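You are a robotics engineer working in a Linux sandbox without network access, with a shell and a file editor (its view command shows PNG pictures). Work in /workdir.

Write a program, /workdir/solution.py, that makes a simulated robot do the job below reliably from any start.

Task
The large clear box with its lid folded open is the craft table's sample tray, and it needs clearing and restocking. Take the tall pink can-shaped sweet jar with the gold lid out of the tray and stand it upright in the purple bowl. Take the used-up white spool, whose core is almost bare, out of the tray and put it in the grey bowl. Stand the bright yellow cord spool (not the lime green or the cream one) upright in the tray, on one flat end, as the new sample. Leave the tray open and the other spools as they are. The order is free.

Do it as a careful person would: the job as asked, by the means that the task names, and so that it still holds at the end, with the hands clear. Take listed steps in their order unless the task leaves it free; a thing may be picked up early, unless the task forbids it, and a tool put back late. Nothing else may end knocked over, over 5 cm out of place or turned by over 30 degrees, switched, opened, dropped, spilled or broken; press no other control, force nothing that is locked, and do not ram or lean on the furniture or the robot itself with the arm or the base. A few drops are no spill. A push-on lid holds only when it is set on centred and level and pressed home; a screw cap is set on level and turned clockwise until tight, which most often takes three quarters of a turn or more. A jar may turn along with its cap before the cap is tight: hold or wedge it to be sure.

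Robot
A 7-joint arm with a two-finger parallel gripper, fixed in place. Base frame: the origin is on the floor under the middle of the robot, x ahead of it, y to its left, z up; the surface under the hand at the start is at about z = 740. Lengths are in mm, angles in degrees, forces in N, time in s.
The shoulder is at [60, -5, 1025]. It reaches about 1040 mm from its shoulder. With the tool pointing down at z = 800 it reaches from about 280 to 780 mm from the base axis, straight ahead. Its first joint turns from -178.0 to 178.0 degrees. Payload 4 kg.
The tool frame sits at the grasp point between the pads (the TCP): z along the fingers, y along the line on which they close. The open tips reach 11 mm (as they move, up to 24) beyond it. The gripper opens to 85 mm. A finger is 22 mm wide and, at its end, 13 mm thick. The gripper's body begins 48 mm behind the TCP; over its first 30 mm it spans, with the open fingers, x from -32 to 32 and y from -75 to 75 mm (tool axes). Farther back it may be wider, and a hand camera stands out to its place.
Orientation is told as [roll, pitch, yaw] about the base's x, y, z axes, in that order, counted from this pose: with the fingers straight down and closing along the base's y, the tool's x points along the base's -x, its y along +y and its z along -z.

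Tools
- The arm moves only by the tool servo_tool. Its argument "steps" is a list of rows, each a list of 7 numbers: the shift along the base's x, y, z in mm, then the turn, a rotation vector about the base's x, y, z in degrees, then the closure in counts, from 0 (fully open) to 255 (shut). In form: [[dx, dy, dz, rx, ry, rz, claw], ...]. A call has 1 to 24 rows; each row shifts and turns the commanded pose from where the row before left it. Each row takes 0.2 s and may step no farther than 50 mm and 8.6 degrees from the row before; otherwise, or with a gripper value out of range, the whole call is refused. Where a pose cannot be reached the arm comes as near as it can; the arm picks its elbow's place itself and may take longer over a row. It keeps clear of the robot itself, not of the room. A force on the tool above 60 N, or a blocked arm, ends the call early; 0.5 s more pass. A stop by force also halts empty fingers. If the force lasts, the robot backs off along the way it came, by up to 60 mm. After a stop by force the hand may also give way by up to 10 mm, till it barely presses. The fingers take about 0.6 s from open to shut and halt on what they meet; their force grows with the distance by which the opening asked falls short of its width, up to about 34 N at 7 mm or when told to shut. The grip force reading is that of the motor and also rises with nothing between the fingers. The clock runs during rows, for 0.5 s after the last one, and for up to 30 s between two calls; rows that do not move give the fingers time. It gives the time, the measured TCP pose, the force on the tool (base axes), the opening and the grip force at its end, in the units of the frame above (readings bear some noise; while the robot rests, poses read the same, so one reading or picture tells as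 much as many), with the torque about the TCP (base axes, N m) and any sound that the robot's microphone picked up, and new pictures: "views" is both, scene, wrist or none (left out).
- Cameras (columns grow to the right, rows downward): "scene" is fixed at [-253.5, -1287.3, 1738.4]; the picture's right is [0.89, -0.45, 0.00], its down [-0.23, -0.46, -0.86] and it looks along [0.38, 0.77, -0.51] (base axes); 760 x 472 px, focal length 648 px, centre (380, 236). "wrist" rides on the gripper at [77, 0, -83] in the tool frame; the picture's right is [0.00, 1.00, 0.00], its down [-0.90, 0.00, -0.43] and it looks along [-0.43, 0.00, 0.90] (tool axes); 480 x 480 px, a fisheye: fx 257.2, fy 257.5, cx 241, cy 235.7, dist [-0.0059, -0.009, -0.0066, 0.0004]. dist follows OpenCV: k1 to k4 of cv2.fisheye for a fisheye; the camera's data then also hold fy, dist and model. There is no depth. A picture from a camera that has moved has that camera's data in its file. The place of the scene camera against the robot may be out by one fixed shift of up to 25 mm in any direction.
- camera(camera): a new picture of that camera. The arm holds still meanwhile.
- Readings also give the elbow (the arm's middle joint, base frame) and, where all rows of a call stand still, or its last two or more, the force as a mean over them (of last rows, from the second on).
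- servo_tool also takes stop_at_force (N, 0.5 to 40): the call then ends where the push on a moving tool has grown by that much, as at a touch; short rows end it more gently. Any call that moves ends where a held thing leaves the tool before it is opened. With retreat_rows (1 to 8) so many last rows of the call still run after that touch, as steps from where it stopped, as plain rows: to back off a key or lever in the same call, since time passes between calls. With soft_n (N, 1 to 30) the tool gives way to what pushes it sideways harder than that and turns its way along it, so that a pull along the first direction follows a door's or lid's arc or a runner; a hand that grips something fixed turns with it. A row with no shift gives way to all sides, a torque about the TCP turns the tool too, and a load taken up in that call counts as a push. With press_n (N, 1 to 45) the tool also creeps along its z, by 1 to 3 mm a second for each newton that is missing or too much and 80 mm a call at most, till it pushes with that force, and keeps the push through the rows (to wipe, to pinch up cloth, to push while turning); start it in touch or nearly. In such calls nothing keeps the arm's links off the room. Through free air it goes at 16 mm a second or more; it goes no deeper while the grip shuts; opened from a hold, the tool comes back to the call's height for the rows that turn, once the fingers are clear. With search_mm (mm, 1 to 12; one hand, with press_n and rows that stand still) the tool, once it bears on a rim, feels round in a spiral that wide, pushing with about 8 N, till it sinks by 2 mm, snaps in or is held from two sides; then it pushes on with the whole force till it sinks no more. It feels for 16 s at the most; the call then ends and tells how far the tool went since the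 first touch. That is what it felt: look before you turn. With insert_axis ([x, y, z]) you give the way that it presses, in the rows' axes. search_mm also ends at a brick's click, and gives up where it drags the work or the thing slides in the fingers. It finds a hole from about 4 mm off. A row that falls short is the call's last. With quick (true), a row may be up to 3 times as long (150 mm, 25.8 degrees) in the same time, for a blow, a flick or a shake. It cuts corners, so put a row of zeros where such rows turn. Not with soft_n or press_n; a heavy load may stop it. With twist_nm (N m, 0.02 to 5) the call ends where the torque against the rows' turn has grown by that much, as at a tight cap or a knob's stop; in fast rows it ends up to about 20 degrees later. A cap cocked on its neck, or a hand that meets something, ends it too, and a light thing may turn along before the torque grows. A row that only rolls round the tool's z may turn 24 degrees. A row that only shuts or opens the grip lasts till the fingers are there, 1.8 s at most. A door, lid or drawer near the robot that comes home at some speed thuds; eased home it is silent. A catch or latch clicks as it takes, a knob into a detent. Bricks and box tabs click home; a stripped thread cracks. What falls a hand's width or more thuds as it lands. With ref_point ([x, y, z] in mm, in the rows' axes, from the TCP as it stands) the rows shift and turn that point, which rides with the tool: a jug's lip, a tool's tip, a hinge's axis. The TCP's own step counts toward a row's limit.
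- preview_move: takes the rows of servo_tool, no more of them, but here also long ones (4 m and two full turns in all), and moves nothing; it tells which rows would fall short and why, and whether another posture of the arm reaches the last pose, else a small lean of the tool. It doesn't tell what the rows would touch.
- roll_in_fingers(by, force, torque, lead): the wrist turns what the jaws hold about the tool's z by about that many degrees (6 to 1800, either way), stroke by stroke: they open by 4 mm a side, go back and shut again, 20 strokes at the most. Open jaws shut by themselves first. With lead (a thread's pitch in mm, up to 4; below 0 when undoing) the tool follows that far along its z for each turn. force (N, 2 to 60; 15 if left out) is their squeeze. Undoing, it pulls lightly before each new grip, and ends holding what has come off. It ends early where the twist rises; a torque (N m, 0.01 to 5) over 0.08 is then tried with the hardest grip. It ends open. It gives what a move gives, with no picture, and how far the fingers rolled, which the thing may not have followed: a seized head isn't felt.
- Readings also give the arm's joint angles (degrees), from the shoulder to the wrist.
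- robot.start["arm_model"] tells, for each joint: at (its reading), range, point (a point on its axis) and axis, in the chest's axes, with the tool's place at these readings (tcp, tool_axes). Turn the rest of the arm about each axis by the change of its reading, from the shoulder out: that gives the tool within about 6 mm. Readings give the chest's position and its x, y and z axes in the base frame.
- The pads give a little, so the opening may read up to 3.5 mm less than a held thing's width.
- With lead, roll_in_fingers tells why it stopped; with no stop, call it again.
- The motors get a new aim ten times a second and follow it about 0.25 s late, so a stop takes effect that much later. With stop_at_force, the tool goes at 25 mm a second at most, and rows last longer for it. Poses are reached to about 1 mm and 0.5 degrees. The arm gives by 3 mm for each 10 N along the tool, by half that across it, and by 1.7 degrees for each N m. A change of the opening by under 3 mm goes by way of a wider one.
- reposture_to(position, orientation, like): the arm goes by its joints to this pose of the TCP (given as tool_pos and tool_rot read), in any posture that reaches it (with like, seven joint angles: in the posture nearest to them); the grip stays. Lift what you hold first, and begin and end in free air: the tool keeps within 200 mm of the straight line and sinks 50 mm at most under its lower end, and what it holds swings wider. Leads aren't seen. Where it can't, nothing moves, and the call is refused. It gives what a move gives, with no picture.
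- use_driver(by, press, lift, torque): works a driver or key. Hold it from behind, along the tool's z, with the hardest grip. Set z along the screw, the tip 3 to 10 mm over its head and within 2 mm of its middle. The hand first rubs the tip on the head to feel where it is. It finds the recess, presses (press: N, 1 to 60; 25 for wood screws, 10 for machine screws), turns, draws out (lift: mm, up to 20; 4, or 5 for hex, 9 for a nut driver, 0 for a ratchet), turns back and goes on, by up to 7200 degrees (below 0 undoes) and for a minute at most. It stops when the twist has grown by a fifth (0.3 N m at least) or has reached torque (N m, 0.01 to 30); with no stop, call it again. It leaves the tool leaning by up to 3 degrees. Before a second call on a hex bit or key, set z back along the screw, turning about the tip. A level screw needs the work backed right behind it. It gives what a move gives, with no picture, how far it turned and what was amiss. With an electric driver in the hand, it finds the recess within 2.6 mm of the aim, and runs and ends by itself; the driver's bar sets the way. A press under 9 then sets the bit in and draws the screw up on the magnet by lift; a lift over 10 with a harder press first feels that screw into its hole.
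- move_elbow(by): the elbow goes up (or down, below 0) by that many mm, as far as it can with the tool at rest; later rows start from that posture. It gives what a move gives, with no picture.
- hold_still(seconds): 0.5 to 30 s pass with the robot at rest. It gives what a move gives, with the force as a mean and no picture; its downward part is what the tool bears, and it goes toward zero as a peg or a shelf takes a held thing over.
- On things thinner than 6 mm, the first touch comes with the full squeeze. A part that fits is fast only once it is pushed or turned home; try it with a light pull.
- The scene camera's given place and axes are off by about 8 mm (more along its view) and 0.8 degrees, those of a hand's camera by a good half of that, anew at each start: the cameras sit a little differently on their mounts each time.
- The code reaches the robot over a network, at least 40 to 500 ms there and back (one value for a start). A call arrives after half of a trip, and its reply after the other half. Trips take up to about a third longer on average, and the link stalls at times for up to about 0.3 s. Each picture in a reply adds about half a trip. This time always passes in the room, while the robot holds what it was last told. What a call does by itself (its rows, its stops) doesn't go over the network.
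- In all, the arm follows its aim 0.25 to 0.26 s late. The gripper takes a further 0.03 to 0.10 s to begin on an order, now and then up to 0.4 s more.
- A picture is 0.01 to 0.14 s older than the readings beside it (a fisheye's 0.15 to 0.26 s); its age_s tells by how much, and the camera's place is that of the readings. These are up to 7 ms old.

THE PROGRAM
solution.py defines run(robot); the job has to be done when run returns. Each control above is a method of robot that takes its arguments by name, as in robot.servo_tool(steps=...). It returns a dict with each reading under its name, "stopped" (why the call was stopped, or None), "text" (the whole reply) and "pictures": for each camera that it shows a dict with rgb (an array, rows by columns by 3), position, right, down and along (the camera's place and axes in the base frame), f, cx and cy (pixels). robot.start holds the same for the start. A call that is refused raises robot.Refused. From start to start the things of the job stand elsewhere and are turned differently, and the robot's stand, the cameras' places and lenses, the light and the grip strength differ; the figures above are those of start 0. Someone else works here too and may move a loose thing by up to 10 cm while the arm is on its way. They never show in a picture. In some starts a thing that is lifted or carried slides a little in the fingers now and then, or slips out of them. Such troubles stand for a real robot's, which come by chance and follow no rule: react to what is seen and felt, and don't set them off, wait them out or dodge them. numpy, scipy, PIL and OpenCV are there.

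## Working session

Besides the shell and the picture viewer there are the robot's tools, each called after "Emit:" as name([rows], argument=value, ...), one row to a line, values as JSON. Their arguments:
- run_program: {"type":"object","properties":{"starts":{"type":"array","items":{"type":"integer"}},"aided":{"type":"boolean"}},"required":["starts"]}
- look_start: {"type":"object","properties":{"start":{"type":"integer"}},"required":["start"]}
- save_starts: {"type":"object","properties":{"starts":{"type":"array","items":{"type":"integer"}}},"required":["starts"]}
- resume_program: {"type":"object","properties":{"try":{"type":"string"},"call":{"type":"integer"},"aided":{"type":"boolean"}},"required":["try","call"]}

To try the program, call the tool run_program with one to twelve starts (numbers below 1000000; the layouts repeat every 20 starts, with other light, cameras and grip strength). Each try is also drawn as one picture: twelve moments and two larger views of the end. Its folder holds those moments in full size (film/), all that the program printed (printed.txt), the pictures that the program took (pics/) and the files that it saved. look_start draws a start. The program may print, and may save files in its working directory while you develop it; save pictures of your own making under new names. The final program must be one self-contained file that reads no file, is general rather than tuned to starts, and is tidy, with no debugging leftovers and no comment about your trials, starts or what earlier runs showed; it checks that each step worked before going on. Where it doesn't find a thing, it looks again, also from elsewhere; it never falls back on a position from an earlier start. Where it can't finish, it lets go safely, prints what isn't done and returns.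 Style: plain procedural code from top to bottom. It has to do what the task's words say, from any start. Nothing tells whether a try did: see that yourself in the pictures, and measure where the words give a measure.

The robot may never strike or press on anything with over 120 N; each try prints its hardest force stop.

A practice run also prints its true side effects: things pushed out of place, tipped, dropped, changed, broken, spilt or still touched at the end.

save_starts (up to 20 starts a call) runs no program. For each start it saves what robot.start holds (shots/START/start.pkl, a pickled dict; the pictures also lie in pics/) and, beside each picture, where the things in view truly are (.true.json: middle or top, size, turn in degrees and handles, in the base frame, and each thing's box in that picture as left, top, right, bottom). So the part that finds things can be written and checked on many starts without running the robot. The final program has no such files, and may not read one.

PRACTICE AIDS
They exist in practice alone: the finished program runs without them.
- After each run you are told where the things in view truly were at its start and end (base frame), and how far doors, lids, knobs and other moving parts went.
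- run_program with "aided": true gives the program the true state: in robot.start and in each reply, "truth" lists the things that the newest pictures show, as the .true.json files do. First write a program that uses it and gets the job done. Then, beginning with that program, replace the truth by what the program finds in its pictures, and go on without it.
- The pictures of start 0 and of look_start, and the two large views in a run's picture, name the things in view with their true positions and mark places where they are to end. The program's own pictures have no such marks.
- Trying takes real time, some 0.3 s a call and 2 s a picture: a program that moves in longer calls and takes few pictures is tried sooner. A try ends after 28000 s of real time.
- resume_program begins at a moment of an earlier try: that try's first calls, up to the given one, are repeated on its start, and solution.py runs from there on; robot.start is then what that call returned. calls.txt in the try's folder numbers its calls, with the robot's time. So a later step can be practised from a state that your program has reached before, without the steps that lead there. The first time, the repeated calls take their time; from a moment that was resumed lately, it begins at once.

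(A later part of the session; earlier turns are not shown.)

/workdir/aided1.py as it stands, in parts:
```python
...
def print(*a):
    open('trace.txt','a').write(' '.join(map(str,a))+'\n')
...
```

```bash
cd /workdir && cat src/30_cast.py src/35_tray.py
```

```text
# ---------------------------------------------------------------- finding round things

def upper_end(axes):
    """A spool's two ends are alike, so its axis is taken to point to the higher one."""
    return np.where(axes[..., 2:] < 0, -axes, axes)


def cast(thing, place, rays, centres, axes):
    """What each ray meets, for many poses of the thing at once: 0 for nothing, 1 for the halo
    just beside the thing, 2 for its bore, then two numbers for each part (its side, its ends)."""
    if thing["bore"]:
        axes = upper_end(axes)
    offset, axes = (place - centres).astype(np.float32), axes.astype(np.float32)
    height = (offset * axes).sum(-1, keepdims=True)
    climb = axes @ rays.T
    climb[np.abs(climb) < 1e-4] = 1e-4
    flat = np.maximum(1 - climb * climb, 1e-6)
    nearest = (height * climb - offset @ rays.T) / flat
    miss = (offset * offset).sum(-1, keepdims=True) - height * height - flat * nearest * nearest

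    def meet(low, high, radius):
        chord = np.sqrt(np.maximum(np.float32(radius * radius) - miss, 0) / flat)
        a, b = (np.float32(low) - height) / climb, (np.float32(high) - height) / climb
        by_side, by_end = nearest - chord, np.minimum(a, b)
        enter = np.maximum(by_side, by_end)
        return enter < np.minimum(nearest + chord, np.maximum(a, b)), enter, by_end > by_side

    end = thing["length"] / 2 + HALO
    label = meet(-end, end, thing["radius"] + HALO)[0].astype(np.uint8)
    depth = np.full(climb.shape, np.inf, np.float32)
    for i, part in enumerate(thing["parts"]):
        hit, enter, on_end = meet(*part[:3])
        hit &= enter < depth
        np.copyto(depth, enter, where=hit)
        np.copyto(label, np.uint8(3 + 2 * i) + on_end, where=hit)
    if thing["bore"]:
        label[miss + flat * (depth - nearest) ** 2 < thing["bore"] ** 2] = 2
    return label


def as_lit(thing, axis):
    return dict(thing, parts=thing["fallen"]) if "fallen" in thing and abs(axis[2]) < 0.5 else thing


def face_layers(thing):
    return ["bore"] + [name for part in thing["parts"] for name in part[3:]]


def against_table(view, points):
    """Whether the camera sees points against the table. The floor beyond its edge looks white or grey."""
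    place = camera_pose(view, state["mount"])[0]
    stretch = (place[2] - state["table"]) / np.maximum(place[2] - points[..., 2:], 1)
    return map_value("on_table", place + (points - place) * stretch).astype(np.float32)


def evidence(thing, view, centre, slack, count):
    """About count rays around a place, and how well each one's colour suits each face of the thing."""
    place, axes = camera_pose(view, state["mount"])
    sight = centre - place
    size = np.hypot(thing["radius"], thing["length"] / 2) + HALO + slack
    cone = np.arcsin(min(size / np.linalg.norm(sight), 0.9))
    k = np.arange(count) + 0.5
    off, around = cone * np.sqrt(k / count), k * 2.399963
    u, v = across(unit(sight))
    rays = (np.cos(off)[:, None] * unit(sight)
            + np.sin(off)[:, None] * (np.cos(around)[:, None] * u + np.sin(around)[:, None] * v))
    cols, rows = project(view, place + 300 * rays)
    seen, backed = sample(view["seen"], cols, rows), against_table(view, place + 300 * rays)
    if "floor" in thing:
        seen *= backed * (1 - sample(view["cover"], cols, rows))
    colour = {name: sample(view[name], cols, rows) for name in {thing["sign"], *face_layers(thing)}}
    beside = colour[thing["sign"]] * (backed if thing["sign"] == "white" else 1)
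    table = [0 * seen, 0.3 * (1 - 2 * beside)] + [2 * colour[name] - 1 for name in face_layers(thing)]
    return place, rays.astype(np.float32), np.array(table) * seen, seen


def overlap(thing, proofs, centres, axes):
    """The share of rays that speak for each pose, less the share that speak against it."""
    total = np.zeros(len(centres))
    for place, rays, table, _ in proofs:
        columns, batch = np.arange(len(rays)), max(1, 40000 // len(rays))
        for i in range(0, len(centres), batch):
            label = cast(thing, place, rays, centres[i:i + batch], axes[i:i + batch])
            total[i:i + batch] += table[label, columns].mean(1)
    return total


def match(thing, views, centre, axis):
    """How well a pose suits the pictures, from -1 to 1; the worst kind of face counts most."""
    thing = as_lit(thing, axis)
    names = np.array(["", "halo"] + face_layers(thing))
    agree, area = np.zeros(len(names)), np.zeros(len(names))
    whole = 1e-6
    for view in views:
        place, rays, table, seen = evidence(thing, view, centre, 0, 3000)
        label = cast(thing, place, rays, centre[None], axis[None])[0]
        agree += np.bincount(label, table[label, np.arange(len(rays))], len(names))
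        area += np.bincount(label, seen, len(names))
        whole += (label > 1).sum()
    if area[2:].sum() < 0.2 * whole:
        return -1.0
    agree[1] /= 0.3
    means = [agree[names == n].sum() / area[names == n].sum()
             for n in sorted(set(names[1:])) if area[names == n].sum() > 0.06 * area[2:].sum()]
    return 0.5 * (min(means) + np.mean(means))


def fit(thing, views, centre, axis, shifts, tilts=(), rays=2500, rounds=14, crowd=48):
    """The pose that suits the pictures best, searched along the given shifts (mm)
    and tilts (rotation vectors, degrees) by drawing poses about the best so far."""
    thing, shifts, tilts = as_lit(thing, axis), np.reshape(shifts, (-1, 3)), np.reshape(tilts, (-1, 3))
    slack = 1.5 * np.linalg.norm(shifts, axis=1).max()
    proofs = [evidence(thing, view, centre, slack, rays) for view in views]
    size = len(shifts) + len(tilts)
    mean, spread = np.zeros(size), np.eye(size)
    draw = np.random.default_rng(0)

    def poses(x):
        lean = Rotation.from_rotvec(x[:, len(shifts):] @ tilts, degrees=True)
        return centre + x[:, :len(shifts)] @ shifts, lean.apply(np.array(axis, float))

    for _ in range(rounds):
        x = draw.multivariate_normal(mean, spread, crowd)
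        best = x[np.argsort(-overlap(thing, proofs, *poses(x)))[:crowd // 5]]
        spread = 0.3 * spread + 0.7 * (best - mean).T @ (best - mean) / len(best)
        mean = best.mean(0)
    centres, axes = poses(mean[None])
    return centres[0], axes[0]


def blobs(thing, views, near, reach, z, count):
    """Places within reach of near where the pictures show a patch of the thing's colour and size."""
    step = 3.0
    grid = level_grid(near, reach + 2 * thing["radius"], step, z)
    size = thing["radius"] / step
    total, weight = 0.0, 0.3
    for view in views:
        seen = from_above(view, "seen", grid) * (against_table(view, grid) if thing is USED else 1)
        colour = from_above(view, thing["sign"], grid) * seen
        inner, outer, there = (cv2.GaussianBlur(a, (0, 0), s * size)
                               for a, s in ((colour, 0.65), (colour, 1.5), (seen, 0.65)))
        total, weight = total + inner - outer * (2 if thing is USED else 1), weight + there
    score = (total / weight * (level_distance(grid, near) <= reach) * map_value("on_table", grid)).astype(np.float32)
    peaks = (score > 0.02) & (score == cv2.dilate(score, disc(int(0.8 * size))))
    return grid[peaks][np.argsort(-score[peaks])[:count]]


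def rings(views, near, reach, least):
    """Middles of the spools that stand at a place's level and within reach of it,
    by the white rings of their upper ends, the clearest first."""
    step, half = 1.5, UP * USED["length"] / 2
    grid = level_grid(near, reach + USED["radius"], step, (near + half)[2])
    out = np.linalg.norm(level_grid([0, 0], 27, step, 0.0), axis=-1)
    ring, bore = np.abs(out - (USED["radius"] + USED["bore"]) / 2) < 3.5, np.abs(out - 12) < 2.5
    score = cv2.filter2D(mosaic(views, "white", grid)[0], -1, (ring / ring.sum() - bore / bore.sum()).astype(np.float32))
    peaks = (score > least) & (score == cv2.dilate(score, disc(13))) & (level_distance(grid, near) <= reach)
    return grid[peaks][np.argsort(-score[peaks])] - half


def scored(thing, views, centre, axis):
    return {"centre": centre, "axis": axis, "match": match(thing, views, centre, axis)}


def best_of(poses):
    return max(poses, key=lambda pose: pose["match"], default=None)


def lean_of(pose):
    return np.degrees(np.arccos(min(pose["axis"][2], 1)))


def lowest(thing, pose):
    return thing_points(thing, pose["centre"], pose["axis"])[:, 2].min()


def find_standing(thing, views, seeds):
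    """The best pose of the thing standing upright at or near one of the seeds."""
    level = np.eye(3)[:2]
    rough = best_of(scored(thing, views, *fit(thing, views, seed, UP, level * 0.45 * thing["radius"],
                                              rays=1200, rounds=8)) for seed in seeds)
    shifts = level if "floor" in thing else np.eye(3)
    return scored(thing, views, *fit(thing, views, rough["centre"], UP, shifts * 2.5, rays=6000, rounds=9))


def find_lying(thing, views, seeds):
    """The best pose of the thing lying flat on the table at or near one of the seeds."""
    level, z = np.eye(3)[:2], state["table"] + thing["radius"]
    rough = [scored(thing, views, *fit(thing, views, np.append(seed[:2], z), heading(way), level * 0.4 * thing["radius"],
                                       UP * 20, rays=700, rounds=7, crowd=30))
             for seed in seeds for way in range(0, 180 if thing["bore"] else 360, 60)]
    rough = best_of(rough)
    return best_of(scored(thing, views, *fit(thing, views, rough["centre"], end * rough["axis"], level * 6, UP * 5,
                                             rays=4000, rounds=12)) for end in (1, -1))


def refine_leaning(thing, views, pose):
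    centre, axis = fit(thing, views, pose["centre"], pose["axis"], np.eye(3) * 3.2,
                       np.array(across(pose["axis"])) * 8, rays=3500, rounds=14, crowd=60)
    return scored(thing, views, centre, upper_end(axis) if thing["bore"] else axis)


def find_leaning(thing, views, seeds):
    """The best poses of the thing leaning at or near one of the seeds."""
    axes = [turn(heading(way), lean) @ UP for lean in (35, 75) for way in range(0, 360, 45)]
    rough = [scored(thing, views, *fit(thing, views, seed, axis, np.eye(3) * 0.35 * thing["radius"],
                                       np.array(across(axis)) * 15, rays=700, rounds=7, crowd=35))
             for seed in seeds for axis in axes]
    rough = sorted((pose for pose in rough if may_rest(thing, pose, 25)), key=lambda pose: -pose["match"])
    return [refine_leaning(thing, views, pose) for pose in rough[:3]]


def may_rest(thing, pose, slack):
    """Whether a pose is over the table and keeps out of it. The used spool's must also touch it."""
    rise, over = lowest(thing, pose) - state["table"], map_value("on_table", pose["centre"][None])[0] > 0
    return over and -slack < rise and (rise < slack or thing is not USED)


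def distinct(thing, seeds, shun):
    """The seeds without repeats, and away from the places to shun. White things are many, so the
    used spool is not looked for where the map shows something else, nor on the tray's label."""
    seeds = [seed for i, seed in enumerate(seeds) if all(np.linalg.norm(seed - s) > 12 for s in seeds[:i])
             and all(level_distance(seed, place) > 50 for place in shun)]
    if thing is USED:
        tray = state["poses"].get("tray")
        seeds = [seed for seed in seeds if map_value("clutter", seed[None])[0] < state["table"] + 20 and not (
            tray and box_distance(tray_axes(seed, tray) - [TRAY["label_at"], 0], TRAY["label_half"]) < 20)]
    return seeds


def find_thing(thing, views, near, reach, shun=()):
    """The thing's best pose within reach of a place, or None. It is tried standing, then lying,
    then leaning, until one of these suits the pictures well."""
    table, count = state["table"], 3 + int(reach / 150)
    foot = np.append(near[:2], table + thing["length"] / 2 + 2)
    levels = sorted({foot[2], table + thing["radius"], near[2], foot[2] + thing["length"] * (thing is YELLOW)})
    patches = distinct(thing, [seed for z in levels for seed in blobs(thing, views, near, reach, z, count)], shun)
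    seeds = distinct(thing, rings(views, foot, reach, 0.3), shun)[:count] if thing is USED else patches
    resting = [find_standing(thing, views, seeds)] if seeds else []
    if patches and all(pose["match"] < 0.75 for pose in resting):
        resting.append(find_lying(thing, views, patches))
    leaning = [refine_leaning(thing, views, pose) for pose in resting]
    if all(pose["match"] < 0.7 for pose in resting + leaning):
        leaning += find_leaning(thing, views, patches[:4])
    resting += [find_standing(thing, views, [pose["centre"]]) for pose in leaning if lean_of(pose) < 8]
    poses = resting + [dict(pose, match=pose["match"] - 0.05) for pose in leaning if lean_of(pose) > 8]
    return best_of(pose for pose in poses if may_rest(thing, pose, 12))


def find_bowl(bowl, views, near, reach):
    near = np.append(near[:2], state["table"] + bowl["length"] / 2)
    return find_standing(bowl, views, [near, *blobs(bowl, views, near, reach, near[2], 5)])


def find(thing, views, near, reach, least=GOOD_MATCH, shun=()):
    """Looks for one of the job's things within reach of a place. If the pictures show it,
    its pose is kept in the state and returned."""
    if thing is TRAY:
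        pose = find_tray(views, near, reach)
    elif "floor" in thing:
        pose = find_bowl(thing, views, near, reach)
    else:
        pose = find_thing(thing, views, near, reach, shun)
    if not pose or pose["match"] < least:
        return None
    state["poses"][thing["name"]] = pose
    return pose


def pose_of(thing):
    return state["poses"][thing["name"]]


def hide(view, thing, pose):
    """A copy of the view in which the thing's own pixels count as unseen."""
    place, axes = camera_pose(view, state["mount"])
    rows, cols = np.indices(view["seen"].shape)
    rays = (pixel_rays(view, cols.ravel(), rows.ravel()) @ axes.T).astype(np.float32)
    label = cast(thing, place, rays, pose["centre"][None], pose["axis"][None])[0]
    covered = ((label > 1) & (rays @ (pose["centre"] - place) > 0)).reshape(rows.shape).astype(np.uint8)
    return dict(view, seen=view["seen"] * (cv2.dilate(covered, disc(4)) == 0))
# ---------------------------------------------------------------- finding the tray

def tray_axes(points, tray):
    """Level coordinates of points in the tray's own axes."""
    return ((points - tray["centre"]) @ turn(UP, tray["yaw"]))[..., :2]


def box_distance(xy, half):
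    """Distance from the outline of a rectangle about the origin; below zero inside."""
    d = np.abs(xy) - half
    return np.linalg.norm(np.maximum(d, 0), axis=-1) + np.minimum(d.max(-1), 0)


def fit_rim(views, centre, yaw):
    """The tray's pose close to the given one, from the bright line of its rim.
    The second worst side counts most in the match, so three sides have to show."""
    half = 110
    line, seen = mosaic(views, "line", level_grid(centre, half, 1.0, state["table"] + TRAY["length"]))
    line = cv2.GaussianBlur(line, (0, 0), 1.2)
    along = np.linspace(-0.9, 0.9, 40)
    outline = np.concatenate([np.column_stack([*side, 0 * along]) for s in (-1, 1)
                              for side in ((along, s + 0 * along), (s + 0 * along, along))]) * [*TRAY["half"], 0]
    shifts = level_grid([0, 0], 7, 0.5, 0.0).reshape(-1, 1, 3)
    best = {"total": -np.inf}
    for turned in yaw + np.arange(-5, 5.1, 0.5):
        points = outline @ turn(UP, turned).T + shifts + half
        shine, shown = (sample(image, points[..., 1], points[..., 0]) for image in (line, seen))
        i = shine.sum(1).argmax()
        if shine[i].sum() > best["total"]:
            sides = shine[i].reshape(4, -1).sum(1) / np.maximum(shown[i].reshape(4, -1).sum(1), 12)
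            best = {"total": shine[i].sum(), "yaw": wrap(turned), "match": 2 * (np.sort(sides)[1] + sides.mean()),
                    "centre": np.append((centre + shifts[i, 0])[:2], state["table"] + TRAY["length"] / 2)}
    return best


def find_tray(views, near, reach):
    """The tray's middle and turn, from the bright outline of its rim. The label on its lid tells
    the hinge's side; where the label is hidden, the turn at which the tray was last seen does."""
    step, span, was = 2.0, 170.0, state["poses"].get("tray")
    grid = level_grid(near, reach + span, step, state["table"] + TRAY["length"])
    line, white = (mosaic(views, layer, grid)[0] for layer in ("line", "white"))
    line = cv2.GaussianBlur(line, (0, 0), 1.2)
    patch = level_grid([0, 0], span, step, 0.0)
    best = (-np.inf, None, None)
    for yaw in range(0, 360, 4):
        xy = tray_axes(patch, {"centre": np.zeros(3), "yaw": yaw})
        rim = np.abs(box_distance(xy, TRAY["half"]))
        label = box_distance(xy - [TRAY["label_at"], 0], TRAY["label_half"])
        rim, label = (cv2.matchTemplate(image, (on / on.sum() - off / off.sum()).astype(np.float32), cv2.TM_CCORR)
                      for image, on, off in ((line, rim < 1.5, np.abs(rim - 9) < 3),
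                                             (white, label < -3, np.abs(label - 14) < 7)))
        score = rim * (np.maximum(label, 0) + (0.7 + 0.2 * heading(yaw) @ heading(was["yaw"]) if was else 0.1))
        i, j = np.unravel_index(score.argmax(), score.shape)
        if score[i, j] > best[0]:
            best = (score[i, j], grid[i + len(patch) // 2, j + len(patch) // 2], yaw)
    return fit_rim(views, *best[1:])
```

```bash
cd /workdir && cat src/40_map.py src/50_plan.py
```

```text
# ---------------------------------------------------------------- what stands on the table

def map_value(name, points):
    index = (points[..., :2] - state["middle"][:2] + MAP_HALF) / MAP_STEP
    return map_coordinates(state[name], np.moveaxis(index, -1, 0), order=1, mode="nearest")


def map_clutter(views):
    """Maps how high things may stand: space is free where some picture shows the table top
    or a sheet of paper behind it."""
    grid = level_grid(state["middle"], MAP_HALF, MAP_STEP, state["table"])
    floors, bare = [], np.zeros(grid.shape[:2], bool)
    for view in views:
        seen = from_above(view, "seen", grid) > 0.99
        paper = (from_above(view, "paper", grid) > 0.5).astype(np.uint8)
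        paper = cv2.morphologyEx(cv2.morphologyEx(paper, cv2.MORPH_CLOSE, disc(2)), cv2.MORPH_OPEN, disc(5)) > 0
        blue = cv2.morphologyEx((from_above(view, "blue", grid) > 0.5).astype(np.uint8), cv2.MORPH_OPEN, disc(1)) > 0
        floors.append(((blue | paper) & seen).astype(np.float32))
        bare |= blue & seen
    outlines = cv2.findContours(bare.astype(np.uint8), cv2.RETR_EXTERNAL, cv2.CHAIN_APPROX_SIMPLE)[0]
    solid = np.zeros(bare.shape, np.uint8)
    if outlines:
        cv2.fillConvexPoly(solid, cv2.convexHull(max(outlines, key=cv2.contourArea)), 1)
    state["on_table"] = cv2.erode(solid, disc(1)).astype(float)
    solid = cv2.erode(solid, disc(4))
    clutter = np.full(bare.shape, state["table"])
    for rise in range(0, 140, 10):
        solid = cv2.dilate(solid, disc(rise // 10 % 2))
        for view, floor in zip(views, floors):
            place = camera_pose(view, state["mount"])[0]
            stretch = (place[2] - state["table"]) / (place[2] - state["table"] - rise)
            index = (place + (grid - place) * stretch - grid[0, 0]) / MAP_STEP
            solid &= sample(floor, index[..., 1], index[..., 0]) < 0.9
        clutter[solid > 0] = state["table"] + rise + 10
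    specks = clutter < state["table"] + 35
    clutter[specks] = cv2.morphologyEx(clutter, cv2.MORPH_OPEN, disc(1))[specks]
    state.update(clutter=clutter, bare=bare.astype(float))


def unmap(thing, pose):
    """Takes a thing with a model of its own out of the clutter map. Round a thing that stands
    on a pile, the map is cut to the level of its foot; its neighbours are added one by one."""
    grid = level_grid(state["middle"], MAP_HALF, MAP_STEP, 0.0)
    foot, away = pose["centre"][2] - thing["length"] / 2, level_distance(grid, pose["centre"])
    if foot > state["table"] + 20:
        state["clutter"][away < 110] = np.minimum(state["clutter"][away < 110], foot)
        return
    if thing is TRAY:
        inside = box_distance(tray_axes(grid, pose) - [TRAY["half"][0], 0], TRAY["half"] * [2, 1]) < 40
    else:
        inside = away < thing["radius"] + 55
    state["clutter"][inside], state["bare"][inside] = state["table"], 1.0


def cylinder_top(thing, pose, grid):
    """The height of a round thing over each point of a grid, taken generously."""
    axis, radius = pose["axis"], thing["radius"]
    top = np.full(grid.shape[:2], -np.inf)
    lean = np.hypot(axis[0], axis[1])
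    end = thing["length"] / 2 - 0.5 * radius * lean
    for along in np.linspace(-end, end, 2 if lean < 0.05 else 12):
        centre = pose["centre"] + along * axis
        inside = level_distance(grid, centre) < radius
        top[inside] = np.maximum(top[inside], centre[2] + radius * lean)
    return top


def heights(grid, without=None):
    """The height of whatever stands at each point of a grid."""
    table, poses = state["table"], state["poses"]
    top = map_value("clutter", grid)
    for centre in state["neighbours"]:
        top = np.maximum(top, cylinder_top(YELLOW, {"centre": centre, "axis": UP}, grid))
    for thing, goal in JOBS:
        if thing is not without and thing["name"] in poses:
            top = np.maximum(top, cylinder_top(thing, poses[thing["name"]], grid))
        if goal["name"] not in poses:
            continue
        if goal is TRAY:
            xy, half = tray_axes(grid, poses["tray"]), TRAY["half"]
            wall = np.where(np.abs(box_distance(xy, half)) < 2, TRAY["length"], 0)
            lid = np.where(box_distance(xy - [2 * half[0] + 2, 0], half) < 2,
                           TRAY["length"] + TRAY["lid_rise"] * (0.25 + 0.75 * ramp(xy[..., 0], half[0], 3 * half[0])), 0)
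            top = np.maximum(top, table + np.maximum(wall, lid))
        else:
            out = level_distance(grid, poses[goal["name"]]["centre"]) / goal["radius"]
            top = np.maximum(top, table + goal["length"] * ramp(out, 0.72, 0.95) * (out < 1.02))
    return top


def skyline(start, end, without=None):
    """Returns a function that tells how high things stand under points between two places,
    or within a wide or a narrow margin beside them."""
    step = 2.5
    grid = level_grid((start + end) / 2, level_distance(start, end) / 2 + 280, step, 0.0)
    top = heights(grid, without).astype(np.float32)
    tops = {True: cv2.dilate(top, disc(1)), False: cv2.dilate(top, disc(4))}

    def under(points, narrow):
        index = np.rint((points - grid[0, 0])[:, :2] / step).astype(int).clip(0, len(grid) - 1)
        return tops[narrow][index[:, 0], index[:, 1]]

    return under


def room_near(centre, without):
    """Returns a function that tells how far points near a place are from anything solid."""
    step, half = 2.5, 190.0
    grid = level_grid(centre, half, step, 0.0)
    levels = state["table"] + np.arange(0, 190, step)
    above = levels - heights(grid, without)[..., None]
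    distance = distance_transform_edt(above > step / 2) * step
    distance = np.where(distance > 0, distance - step / 4, above.clip(-8, 0))
    corner = grid[0, 0] + UP * state["table"]
    return lambda points: map_coordinates(distance, np.moveaxis((points - corner) / step, -1, 0),
                                          order=1, mode="nearest")
# ---------------------------------------------------------------- planning

def box_points(x, y, z, spacing):
    """Points on the faces of a box."""
    ticks = [np.linspace(low, high, int(np.ceil((high - low) / spacing)) + 1) for low, high in (x, y, z)]
    points = np.stack(np.meshgrid(*ticks, indexing="ij"), -1)
    on_face = np.ones(points.shape[:3], bool)
    on_face[1:-1, 1:-1, 1:-1] = False
    return points[on_face]


def tip_reach(opening):
    """How far the fingertips reach beyond the grasp point; they swing forward as they close."""
    return np.sqrt(57.0 ** 2 - (opening / 2 - 5) ** 2) - 32


def hand_points(opening):
    """Points on the fingers, their links, the gripper's body and the camera, in tool axes."""
    inner, tip = opening / 2, tip_reach(opening)
    finger = np.concatenate([box_points((-11, 11), (inner, inner + 13), (tip - 36, tip), 4.5),
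                             box_points((-15, 15), (inner, inner + 31), (-48, tip - 38), 7)])
    return np.concatenate([finger, finger * [1, -1, 1],
                           box_points((-32, 32), (-45, 45), (-78, -48), 11),
                           box_points((-18, 18), (-inner - 32, inner + 32), (-78, -48), 14),
                           box_points((-68, 45), (-42, 42), (-130, -80), 20),
                           box_points((55, 100), (-22, 22), (-110, -68), 12),
                           box_points((-47, 100), (-47, 47), (-190, -135), 28)])


def thing_points(thing, centre, axis):
    u, v = across(axis)
    around = np.linspace(0, 2 * np.pi, 32, endpoint=False)[:, None]
    ring = thing["radius"] * (np.cos(around) * u + np.sin(around) * v)
    return np.concatenate([centre + h * thing["length"] * axis + k * ring
                           for h in np.linspace(-0.5, 0.5, 7) for k in ((1, 0.5) if abs(h) == 0.5 else (1,))])


def distance_to_thing(thing, pose, points):
    along = (points - pose["centre"]) @ pose["axis"]
    out = np.linalg.norm(points - pose["centre"] - along[:, None] * pose["axis"], axis=1)
    return box_distance(np.column_stack([out, along]), [thing["radius"], thing["length"] / 2])


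def angles_of(position, frame):
    """Roll, pitch and yaw, with the yaw counted so that the wrist stays off its stop."""
    roll, pitch, yaw = Rotation.from_matrix(frame @ FINGERS_DOWN).as_euler("xyz", degrees=True)
    easy = easy_yaw(position)
    return np.array([roll, pitch, easy + wrap(yaw - easy)])


def easy_yaw(position):
    """The yaw at which the last joint stands in the middle of its range."""
    return 180 + bearing(position - state["shoulder"])


def wrist_turn(position, frame):
    return abs(angles_of(position, frame)[2] - easy_yaw(position))


def in_reach(position, frame):
    upper, fore, hand = state["links"]
    wrist = position - hand * frame[:, 2] - state["shoulder"]
    span = np.linalg.norm(wrist)
    bend = np.degrees(np.arccos(np.clip((span ** 2 - upper ** 2 - fore ** 2) / (2 * upper * fore), -1, 1)))
    if not 22 < bend < 142.5 or np.hypot(wrist[0], wrist[1]) < 110 or wrist_turn(position, frame) > 158:
        return False
    dip = np.degrees(np.arccos((span ** 2 + fore ** 2 - upper ** 2) / (2 * span * fore)))
    return angle_between(turn(np.cross(UP, wrist), dip) @ wrist, frame[:, 2]) < 110


def between(start, end, step, swing=7.5):
    """Poses from start to end, without the first, at most step mm and swing degrees apart."""
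    a, b = angles_of(*start), angles_of(*end)
    count = int(max(1, np.ceil(np.linalg.norm(end[0] - start[0]) / step),
                    np.ceil((np.linalg.norm((b - a)[1:]) + abs(b - a)[0]) / swing)))
    return [(start[0] + (end[0] - start[0]) * s,
             Rotation.from_euler("xyz", a + (b - a) * s, degrees=True).as_matrix() @ FINGERS_DOWN)
            for s in np.arange(1, count + 1) / count]


def route(start, end, under, opening, load=None, bow=0.0):
    """Poses from start to end, or to just above it, that pass over the skyline "under", curving to the
    left by the share bow of the distance. With a load the way keeps low, so that a slip ends in a short
    fall. None if out of reach."""
    points = hand_points(opening)
    if load:
        points = np.concatenate([points, thing_points(load["thing"], load["centre"], load["axis"])])
    poses = [start] + between(start, end, 8.0, 2.0)
    aside = bow * np.outer(np.sin(np.linspace(0, np.pi, len(poses))), np.cross(UP, end[0] - start[0]))
    poses = [(position + by, frame) for (position, frame), by in zip(poses, aside)]
    need = np.zeros(len(poses))
    for i, (position, frame) in enumerate(poses):
        spread = points @ frame.T
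        top = under(position + spread, bool(load and level_distance(position, start[0]) < 30))
        need[i] = (top - spread[:, 2]).max() + (load["thing"]["gap"] if load else TRAVEL_GAP)
    need[-1] = max(need[-1], end[0][2])
    if not load:
        need = np.maximum(need, [position[2] for position, _ in poses])
    apart = np.abs(np.subtract.outer(*[np.arange(len(poses))] * 2))
    need = (need - 4.5 * np.maximum(apart - 1, 0)).max(1)
    need = np.maximum(need, start[0][2] - 10.0 * apart[0])
    way = [(np.append(position[:2], z), frame) for (position, frame), z in zip(poses, need)]
    if not all(in_reach(*pose) for pose in way[3::3] + way[-1:]):
        return None
    rise = between(start, way[0], 25.0) + [way[0]] if way[0][0][2] > start[0][2] + 1 else []
    return rise + way[3:-1:3] + way[-1:] + (between(way[-1], end, 25.0) if not load else [])


def opening_for(thing):
    return min(WIDEST, 2 * thing["radius"] + 16)


def releasing():
    """The opening that frees what the fingers hold now."""
    return min(WIDEST, state["reading"]["finger_gap"] + 16)


def setting_upright(axis):
    """The least turn that makes an axis point up."""
    return turn(np.cross(axis, UP), angle_between(axis, UP))


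def tightness(free):
    """The cost of leaving the hand so little room."""
    return max(7 - free, 0) + 3 * max(3 - free, 0)


def plan_grasp(thing, blocked, goal):
    """The tool's pose for gripping the thing: in reach, with room for the hand, unlike the blocked
    poses, and such that the hand leans no more than it must at the goal. None if there is none."""
    pose, goal_place = pose_of(thing), pose_of(goal)["centre"]
    room = room_near(pose["centre"], thing)
    wide, shut = hand_points(opening_for(thing)), hand_points(2 * thing["radius"])
    palm = wide[wide[:, 2] <= -48]
    lean = lean_of(pose)
    axes = [pose["axis"], -pose["axis"]] if thing is YELLOW and lean > 60 else [pose["axis"]]
    if lean < 8:
        yaws, tilts, lifts = range(0, 360, 6), (0, 12, 24, 30, 35, 40), (0,)
    else:
        # A spool that lies flat can be gripped by its ends as well.
        yaws = bearing(pose["axis"]) + np.arange(0, 360, 90 if thing["bore"] and lean > 80 else 180)
        tilts, lifts = range(-55, 56, 5), (0, 4, 8)
    depths = thing["depths"] if lean < 50 else (65, 52, 42, 36, 30, 24) if thing is JAR else (23,)
    must_lean = not in_reach(goal_place + 170 * UP, hand_frame(easy_yaw(goal_place)))
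    best = (np.inf, None)
    for axis, yaw, tilt in itertools.product(axes, yaws, tilts):
        frame = hand_frame(yaw, tilt)
        later = angle_between((setting_upright(axis) @ frame)[:, 2], -UP) if thing["must_stand"] else abs(tilt)
        for (rank, depth), lift in itertools.product(enumerate(depths), lifts):
            position = pose["centre"] + axis * (thing["length"] / 2 - depth) + UP * lift
            cost = ((1.1 if lean < 50 else 0.6) * rank + 0.25 * lift + 0.03 * abs(tilt) + 0.03 * later + 0.25 * max(later - 50, 0)
                    + 0.01 * wrist_turn(position, frame) + 8 * (must_lean and later < 20))
            for place, way in blocked:
                cost += 5 * (np.linalg.norm(position - place) < 12 and abs(frame[:, 1] @ way[:, 1]) > 0.96)
                cost += 3 * (frame[:, 1] @ way[:, 1] > 0.7)
            if cost > best[0] or not (in_reach(position, frame) and in_reach(position + 60 * UP, frame)):
                continue
            if distance_to_thing(thing, pose, position + palm @ frame.T).min() < 4:
                continue
            hand = position + np.concatenate([wide, shut]) @ frame.T
            free, below_foot = room(hand).min(), ((hand - pose["centre"]) @ axis).min() < 2 - thing["length"] / 2
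            cost += tightness(free) + 10 * (thing["must_stand"] and below_foot)
            if free > 0 and cost < best[0]:
                best = (cost, (position, frame), axis)
    return best[1] and {"pose": best[1], "axis": best[2]}


def plan_set_down(load, feet, hover, frames, lean_cost=0.0):
    """The way to hover mm above one of the places, and the tool's pose with the load resting there.
    Of the given tool frames, each at any yaw, the one with most room is taken. None if there is none."""
    thing, start = load["thing"], state["aim"]
    room = room_near(feet[0], thing)
    hand, body = hand_points(releasing()), thing_points(thing, load["centre"], load["axis"])
    options = []
    for (rank, (foot, level)), yaw in itertools.product(enumerate(itertools.product(feet, frames)), range(0, 360, 10)):
        frame = turn(UP, yaw) @ level
        position = foot - frame @ load["centre"] * [1, 1, 0] - UP * (body @ frame.T)[:, 2].min()
        if not in_reach(position, frame) or room(position + body @ frame.T + 14 * UP).min() <= 0:
            continue
        free = room(position + hand @ frame.T).min()
        swing = abs(angles_of(position, frame)[2] - angles_of(*start)[2])
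        if free > 0:
            options.append((3 * rank + 0.03 * swing + 0.01 * wrist_turn(position, frame) + tightness(free)
                            + lean_cost * abs(wrap(bearing(frame @ load["axis"]) - easy_yaw(position) + 180)),
                            position, frame))
    under, far = skyline(start[0], feet[0], thing), level_distance(start[0], feet[0]) > 150
    plans, tried = [], []
    for cost, position, frame in sorted(options, key=lambda option: option[0]):
        if (far or not plans) and len(tried) < 10 and all(angle_between(frame[:, 0], x) > 35 for x in tried):
            tried.append(frame[:, 0])
            for bow in (0.0, -0.15, 0.15) if far and len(plans) < 7 else (0.0,):
                way = route(start, (position + hover * UP, frame), under, state["reading"]["finger_gap"], load, bow)
                if way:
                    height = np.mean([pose[0][2] for pose in way])
                    plans.append({"way": way, "rest": (position, frame), "cost": cost + 0.15 * height + 4 * abs(bow)})
    return min(plans, key=lambda plan: plan["cost"], default=None)


def free_spots(thing, near):
    """Places on the bare table with room all round, in easy reach, the nearest first."""
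    step = 10.0
    grid = level_grid(near, 400, step, state["table"])
    taken = (heights(grid, thing) > state["table"] + 12) | (map_value("bare", grid) < 0.3)
    room = distance_transform_edt(np.pad(~taken, 1))[1:-1, 1:-1] * step
    out = level_distance(grid, state["shoulder"])
    cost = level_distance(grid, near) + 4 * np.maximum(110 - room, 0) + 2 * np.maximum(370 - out, 0)
    cost[(room < thing["length"] / 2 + 20) | (out > 680)] = np.inf
    spots = []
    while len(spots) < 4 and np.isfinite(cost.min()):
        spots.append(grid[np.unravel_index(cost.argmin(), cost.shape)])
        cost[level_distance(grid, spots[-1]) < 70] = np.inf
    return spots
```

```bash
cd /workdir && cat src/60_move.py src/70_job.py
```

```text
# ---------------------------------------------------------------- moving

def measured():
    reading = state["reading"]
    frame = Rotation.from_euler("xyz", reading["tool_rot"], degrees=True).as_matrix() @ FINGERS_DOWN
    return np.array(reading["tool_pos"], float), frame


def follow(robot, poses, opening, look=False, **options):
    """Takes the tool through the poses. True if it got to the last one.
    With look, it comes to rest there and state["view"] is the new picture."""
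    closure = int(round(255 * (1 - opening / WIDEST)))
    rows, (position, frame) = [], state["aim"]
    for to, to_frame in poses + poses[-1:] * look:
        shift, swing = to - position, Rotation.from_matrix(to_frame @ frame.T).as_rotvec(degrees=True)
        parts = int(max(np.linalg.norm(shift) / 49, np.linalg.norm(swing) / 8.5)) + 1
        rows += [[*(shift / parts).tolist(), *(swing / parts).tolist(), closure]] * parts
        position, frame = to, to_frame
    state["opening"] = opening
    for first in range(0, len(rows), 24):
        shown = look and first + 24 >= len(rows)
        state["reading"] = robot.servo_tool(steps=rows[first:first + 24], views="wrist" if shown else "none", **options)
        if state["reading"]["stopped"]:
            break
    if state["reading"]["stopped"] or np.linalg.norm(measured()[0] - position) > 8:
        state["aim"] = measured()
        return False
    state["aim"] = (position, frame)
    if look:
        state["view"] = read_view(state["reading"]["pictures"]["wrist"])
    return True


def shift(robot, by, opening, step=25.0, **options):
    position, frame = state["aim"]
    return follow(robot, between((position, frame), (position + by, frame), step), opening, **options)


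def set_fingers(robot, opening):
    follow(robot, [state["aim"]] * 3, opening)


def holding():
    return state["opening"] == 0 and state["reading"]["finger_gap"] > 20


def reposture(robot, position, frame):
    """Swings the empty hand to a pose high over the table, with the elbow up."""
    height = state["table"] + 260
    if state["aim"][0][2] < height - 5:
        inward = unit((state["shoulder"] - state["aim"][0]) * [1, 1, 0])
        far = max(level_distance(state["aim"][0], state["shoulder"]) - 700, 0)
        shift(robot, UP * min(70, height - state["aim"][0][2]), state["opening"])
        shift(robot, UP * (height - state["aim"][0][2]) + inward * far, state["opening"], step=40.0)
    position = np.append(position[:2], max(position[2], height))
    roll, pitch, yaw = angles_of(position, frame)
    like = [easy_yaw(position) - 180, 20, 0, 100, 0, 60, yaw - easy_yaw(position)]
    try:
        state["reading"] = robot.reposture_to(position=position.tolist(), like=[float(a) for a in like],
                                              orientation=[float(roll), float(pitch), float(wrap(yaw))])
    except robot.Refused:
        return
    state["aim"] = measured()


def travel(robot, position, frame, opening):
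    """Takes the empty hand to a pose and takes a picture there. True if it got there."""
    way = route(state["aim"], (position, frame), skyline(state["aim"][0], position),
                opening if opening == state["opening"] else WIDEST)
    if way and opening > state["opening"]:
        follow(robot, way[:len(way) // 2 + 1], state["opening"])
        way = way[len(way) // 2:]
    if way and follow(robot, way, opening, look=True):
        return True
    reposture(robot, position, frame)
    way = route(state["aim"], (position, frame), skyline(state["aim"][0], position), opening)
    return bool(way) and follow(robot, way, opening, look=True)


def viewpoint(target, side, height):
    """A pose of the tool from which the camera has a place in clear view, from a little to one side."""
    out = unit((target - state["shoulder"]) * [1, 1, 0])
    far = ramp(level_distance(target, state["shoulder"]), 420, 760)
    frame = hand_frame(easy_yaw(target), 36 * far)
    position = target + side * np.cross(UP, out) - out * (15 + 150 * far)
    position[2] = state["table"] + height
    for _ in range(40):
        if in_reach(position, frame):
            break
        position += out * (10 if far < 0.5 else -10)
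    return position, frame


def look_at(robot, target, height=195.0, side=90.0):
    """Two pictures of a place, from left and right."""
    if np.dot(np.cross(UP, target - state["shoulder"]), state["aim"][0] - target) < 0:
        side = -side
    if abs(state["reading"]["joint angles"][2]) > 60:
        reposture(robot, *viewpoint(target, side, height))
    return [state["view"] for s in (side, -side) if travel(robot, *viewpoint(target, s, height), WIDEST)]
# ---------------------------------------------------------------- the job

def begin(robot):
    model = robot.start["arm_model"]
    shoulder, elbow, wrist, tool = (np.array(p) for p in (*model["point"][1::2], model["tcp"]))
    state.clear()
    state.update(reading=robot.start, opening=WIDEST, mount=np.zeros(6), table=740.0, poses={}, neighbours=[],
                 shoulder=np.array(robot.start["chest position"]) + model["point"][0] * np.array([1, 1, 0]),
                 links=[np.linalg.norm(b - a) for a, b in ((shoulder, elbow), (elbow, wrist), (wrist, tool))])
    state["aim"] = measured()
    state["middle"] = state["shoulder"] + [470, 0, 0]


def sweep(robot, aside=0.0):
    """Pictures of the whole table in front of the robot, from high up and with the hand turned every way."""
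    views = []
    for ahead, left, height, yaw, tilt in ((-40, -190, 300, 100, 0), (-50, 0, 340, 180, 8),
                                           (40, 60, 280, 180, 36), (-40, 280, 300, 265, 0)):
        position = np.append(state["middle"][:2] + [ahead, left + aside], state["table"] + height)
        frame = hand_frame(yaw, tilt)
        if not views:
            reposture(robot, position, frame)
        if follow(robot, between(state["aim"], (position, frame), 45.0), WIDEST, look=True):
            views.append(state["view"])
    return views


def survey(robot):
    """Calibrates the camera, finds everything the job names and maps the rest."""
    poses, middle = state["poses"], state["middle"]
    views = [read_view(robot.start["pictures"]["wrist"])]
    calibrated = False
    for aside in (0.0, -130.0, 130.0):
        new = sweep(robot, aside)
        views += new
        calibrated = calibrated or calibrate(views, middle) > 80
        map_clutter(views)
        for thing in (TRAY, PURPLE, GREY, JAR, USED, YELLOW):
            near, reach = middle, 450 if thing is TRAY else 700
            if "tray" in poses and (thing is JAR or thing is USED) and not aside:
                near, reach = poses["tray"]["centre"], 120
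            if thing["name"] not in poses:
                find(thing, new, np.append(near[:2], state["table"] + thing["length"] / 2), reach, FAIR_MATCH)
            if thing["name"] in poses and thing is not YELLOW:
                unmap(thing, pose_of(thing))
        if calibrated and len(poses) == 2 * len(JOBS):
            return


def study(robot, thing):
    """Finds a thing from close by: first where it was last seen, then from higher up, then anywhere.
    Returns the pictures in which it was found, or None."""
    wrong = []
    for stage in ("close", "high", "all", "all"):
        if stage != "close":
            near = pose_of(thing)["centre"]
            views = look_at(robot, near, 330.0, 150.0) if stage == "high" else sweep(robot)
            if not (views and find(thing, views, near, 400 if stage == "high" else 800, FAIR_MATCH, wrong)):
                continue
        for _ in range(3):
            near = pose_of(thing)["centre"]
            views = look_at(robot, near)
            if len(views) < 2 or not find(thing, views, near, 170):
                wrong += [near] if stage != "close" else []
                break
            if level_distance(pose_of(thing)["centre"], near) < 70:
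                return views
    return None


def look_around(views, thing):
    """Brings up to date the poses of the job's other things that stand near this one.
    Those that the pictures should show but do not are marked as doubtful."""
    hidden = [hide(view, thing, pose_of(thing)) for view in views]
    for other in (TRAY, PURPLE, GREY, JAR, USED, YELLOW):
        was = state["poses"].get(other["name"])
        if other is not thing and was and level_distance(was["centre"], pose_of(thing)["centre"]) < 200:
            if not find(other, hidden, was["centre"], 130):
                was["match"] = 0.0


def shaded_view():
    """The newest picture, in a list, with allowance for the hand's shadow on what is white."""
    view = state["view"]
    return [dict(view, white=np.maximum(view["white"], 0.75 * view["pale"]))]


def has_moved(thing, trusted):
    """Whether the newest picture shows the thing away from where it was. If it is about there, its pose
    is brought up to date. A picture that does not show it at all counts only against an untrusted pose."""
    views, was = shaded_view(), pose_of(thing)
    now = scored(thing, views, *fit(thing, views, was["centre"], was["axis"], np.eye(3)[:2] * 4, rays=6000, rounds=10))
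    if now["match"] < FAIR_MATCH:
        return not trusted
    state["poses"][thing["name"]] = now
    return level_distance(now["centre"], was["centre"]) > 7


def pick(robot, thing, goal, blocked, trusted):
    """Grips the thing where it was just seen. Returns how it sits in the tool's axes, or None.
    A pose that the hand could not get to is added to blocked."""
    pose = pose_of(thing)
    grasp = plan_grasp(thing, blocked, goal)
    if not grasp:
        return None
    (position, frame), opening = grasp["pose"], opening_for(thing)
    top = thing_points(thing, pose["centre"], pose["axis"])[:, 2].max()
    hover = np.append(position[:2], top + TRAVEL_GAP - (hand_points(opening) @ frame.T)[:, 2].min())
    if not travel(robot, hover, frame, opening):
        blocked.append((position, frame))
        return None
    if has_moved(thing, trusted):
        return None
    position = position + pose_of(thing)["centre"] - pose["centre"]
    above = (np.append(position[:2], hover[2] - 8), frame)
    if not follow(robot, [above] + between(above, (position, frame), 5.0), opening, look=True, stop_at_force=5):
        blocked.append((position, frame))
    elif trusted or not has_moved(thing, False):
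        set_fingers(robot, 0)
        (position, frame), gap = measured(), state["reading"]["finger_gap"]
        # The closing fingers centre the thing and turn it square to themselves.
        centre, axis = frame.T @ (pose_of(thing)["centre"] - position) * [1, 0, 1], frame.T @ grasp["axis"]
        by_ends = abs(axis[1]) > 0.7
        widths = [thing["length"]] if by_ends else [2 * part[2] for part in thing["parts"]]
        if min(widths) - 5 < gap < max(widths) + 4:
            return {"thing": thing, "centre": centre, "axis": unit(axis * ([0, 1, 0] if by_ends else [1, 0, 1])),
                    "first_centre": centre, "first_gap": gap}
        set_fingers(robot, opening)
    shift(robot, UP * (hover[2] - state["aim"][0][2]), opening)
    return None


def held_pose(load):
    position, frame = measured()
    return {"centre": position + frame @ load["centre"], "axis": frame @ load["axis"]}


def check_load(load):
    """Brings up to date how the load sits in the fingers, where the newest picture shows it has slid."""
    thing, views, (position, frame) = load["thing"], shaded_view(), measured()
    was = scored(thing, views, **held_pose(load))
    fits = [scored(thing, views, *fit(thing, views, was["centre"] - drop * UP, was["axis"],
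                                      frame.T[[0, 2]] * 5, frame[:, 1] * 6, rays=1800, rounds=12))
            for drop in np.linspace(0, thing["length"] / 4 + 25, 4)]
    # The fingers hide much of a spool, so only a clear drop counts for one.
    highest = was["centre"][2] + (8 if thing is JAR else -10)
    now = best_of([was] + [pose for pose in fits if pose["centre"][2] < highest])
    if now["match"] > max(FAIR_MATCH, was["match"] + 0.12):
        load.update(centre=frame.T @ (now["centre"] - position), axis=frame.T @ now["axis"])


def hangs_loose(load):
    """Whether the load has slid so far that the fingers only hold its end."""
    return (np.linalg.norm(load["centre"] - load["first_centre"]) > 28
            or state["reading"]["finger_gap"] < load["first_gap"] - 6)


def carry(robot, load, way):
    """Goes along the way for one leg, or only lifts if it begins with a lift, and checks the load.
    True if the hand got there with the load."""
    start = state["aim"][0]
    gone = np.array([level_distance(position, start) for position, _ in way])
    lift = [pose for pose, far in zip(way, gone) if far < 0.01]
    if lift and lift[-1][0][2] > start[2] + 12:
        way = lift
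    elif gone[-1] > load["thing"]["leg"] + 15:
        way = way[:np.searchsorted(gone, load["thing"]["leg"])]
    arrived = follow(robot, way, 0, look=True) and holding()
    if arrived:
        check_load(load)
    state["poses"][load["thing"]["name"]] = held_pose(load)
    return arrived


def is_over(plan):
    position, frame = plan["rest"]
    return level_distance(position, state["aim"][0]) < 5 and np.allclose(frame, state["aim"][1], atol=0.03)


def set_down_frames(load):
    """The ways to hold the tool for setting the load down, apart from its yaw, the best first."""
    frame = state["aim"][1]
    if not load["thing"]["must_stand"]:
        return [turn(frame[:, 1], lean) @ frame for lean in (0, 15, -15, 30, -30)]
    axis = frame @ load["axis"]
    return [frame if angle_between(axis, UP) < 4 else setting_upright(axis) @ frame]


def lower_and_release(robot, load, rest, rim=40.0):
    """Lowers the load until it touches and lets go. If it meets something as high above the floor
    as the rim, or nothing at all, the hand goes back up with it."""
    thing, start = load["thing"], state["aim"][0]
    touched = not shift(robot, rest - 45 * UP - start, 0, step=5.0, stop_at_force=3)
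    state["poses"][thing["name"]] = held_pose(load)
    if holding() and touched and measured()[0][2] < rest[2] + rim - 7:
        set_fingers(robot, releasing())
    elif holding():
        carry(robot, load, between(state["aim"], (start, state["aim"][1]), 25.0))


def spots_in(goal):
    """Places on the goal's floor, the best first."""
    pose = pose_of(goal)
    middle = np.append(pose["centre"][:2], state["table"] + goal["floor"])
    return [middle + aside * heading(pose["yaw"] + 90) for aside in (0, 35, -35)] if goal is TRAY else [middle]


def goal_is_there(load, goal, reach=130):
    """Whether the newest picture shows the goal near where it was last seen, or the hand hides that place."""
    view, centre = hide(state["view"], load["thing"], held_pose(load)), pose_of(goal)["centre"]
    rim = centre + UP * goal["length"] / 2 + 62 * np.array([heading(way) for way in range(0, 360, 10)])
    return bool(find(goal, [view], centre, reach)) or from_above(view, "seen", rim).mean() < 0.3


def place(robot, load, goal):
    """Carries the load to the goal, checks that the goal is still under it, and sets it down there.
    The hand may still hold the load afterwards."""
    goal_seen, setbacks = False, 0
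    for _ in range(40):
        plan = holding() and setbacks < 4 and plan_set_down(
            load, spots_in(goal), goal["length"] - goal["floor"] + load["thing"]["gap"], set_down_frames(load))
        if not plan:
            return
        if is_over(plan) and goal_seen:
            lower_and_release(robot, load, plan["rest"][0], min(goal["length"] - goal["floor"], 40.0))
            setbacks += 1
        elif not carry(robot, load, plan["way"]) or (hangs_loose(load) and not is_over(plan)):
            return
        if holding() and level_distance(held_pose(load)["centre"], pose_of(goal)["centre"]) < 170:
            goal_seen = goal_is_there(load, goal)
            if is_over(plan) and not goal_seen:
                setbacks += 1
                higher = between(state["aim"], (state["aim"][0] + 80 * UP, state["aim"][1]), 25.0)
                if not (carry(robot, load, higher) and goal_is_there(load, goal, 200)):
                    pose_of(goal)["match"] = 0.0
                    return


def put_aside(robot, load):
    """Sets the load down right where it is or on the bare table: standing if the hand can do that,
    else turned so that it is easier to stand up next time. The hand may still hold it afterwards."""
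    if not holding():
        return
    below = np.append(held_pose(load)["centre"][:2], state["table"])
    spots = free_spots(load["thing"], below)
    for stand, spot in [(True, below), *itertools.product((True, False), spots)]:
        for _ in range(12):
            frames = set_down_frames(load) if stand else [state["aim"][1]]
            plan = holding() and plan_set_down(load, [spot], load["thing"]["gap"], frames, 0.0 if stand else 0.1)
            if plan and is_over(plan):
                lower_and_release(robot, load, plan["rest"][0])
                break
            if not (plan and carry(robot, load, plan["way"])):
                break


def let_go(robot):
    """Lowers what the hand still holds onto whatever is under it, and opens."""
    if holding():
        shift(robot, UP * (state["table"] - state["aim"][0][2]), 0, step=5.0, stop_at_force=3)
        set_fingers(robot, releasing())


def is_in(thing, goal):
    """Whether the thing, as last seen, rests on the goal's floor, and stands upright if it has to."""
    pose, target = pose_of(thing), pose_of(goal)
    if goal is TRAY:
        inside = box_distance(tray_axes(pose["centre"], target), TRAY["half"]) < -0.7 * thing["radius"]
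    else:
        inside = level_distance(pose["centre"], target["centre"]) < goal["radius"] - thing["radius"]
    return inside and (lean_of(pose) < 8 or not thing["must_stand"]) and lowest(thing, pose) < state["table"] + 18


def move_into(robot, thing, goal):
    """Gets one thing to its goal. True once the pictures show it there."""
    blocked, earlier, fell = [], [], False
    for tries_left in range(8, -1, -1):
        if pose_of(goal)["match"] < GOOD_MATCH + 0.1 and not study(robot, goal):
            return False
        views = study(robot, thing)
        if not views:
            return False
        look_around(views, thing)
        centre = pose_of(thing)["centre"]
        # A thing that fell into its place is gripped again and set down properly, if the hand has room.
        reseat = fell and tries_left and len(blocked) < 2 and plan_grasp(thing, blocked, goal)
        if is_in(thing, goal) and not reseat:
            if pose_of(goal)["match"] >= GOOD_MATCH:
                return True
        elif tries_left:
            if thing is YELLOW and not earlier and map_value("clutter", centre[None])[0] > centre[2]:
                unmap(thing, pose_of(thing))
                state["neighbours"] = [c for c in rings(views, centre, 130, 0.6) if level_distance(c, centre) > 40]
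            # A place where the thing has now been found twice running is trusted.
            load = pick(robot, thing, goal, blocked, any(level_distance(c, centre) < 4 for c in earlier[-1:]))
            earlier.append(centre)
            if load:
                place(robot, load, goal)
                put_aside(robot, load)
                let_go(robot)
                fell = state["opening"] == 0
    return False


def run(robot):
    begin(robot)
    survey(robot)
    left = {}
    # The earlier steps are looked at once more at the end, in case later work has upset them.
    for thing, goal in JOBS + JOBS[:-1]:
        left.pop(thing["name"], None)
        missing = [part["name"] for part in (thing, goal) if part["name"] not in state["poses"]]
        if missing:
            left[thing["name"]] = f"the {' and the '.join(missing)} could not be found"
        elif not move_into(robot, thing, goal):
            left[thing["name"]] = f"the {thing['name']} is not in the {goal['name']} as asked"
    shift(robot, UP * max(state["table"] + 220 - state["aim"][0][2], 0), state["opening"])
    print("Not done: " + "; ".join(left.values()) + "." if left else "Done: the tray is cleared and restocked.")
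```

```bash
cd /workdir && cat > /tmp/e.py <<'E'
import sys; sys.path.insert(0,'/workdir')
from ed import *
import inspect; print(inspect.getsource(sub))
E
python3 /tmp/e.py
```

```text
def sub(p,a,b,n=1):
    s=open('src/'+p).read(); assert a in s,(p,a); open('src/'+p,'w').write(s.replace(a,b) if n==0 else s.replace(a,b,n))
```

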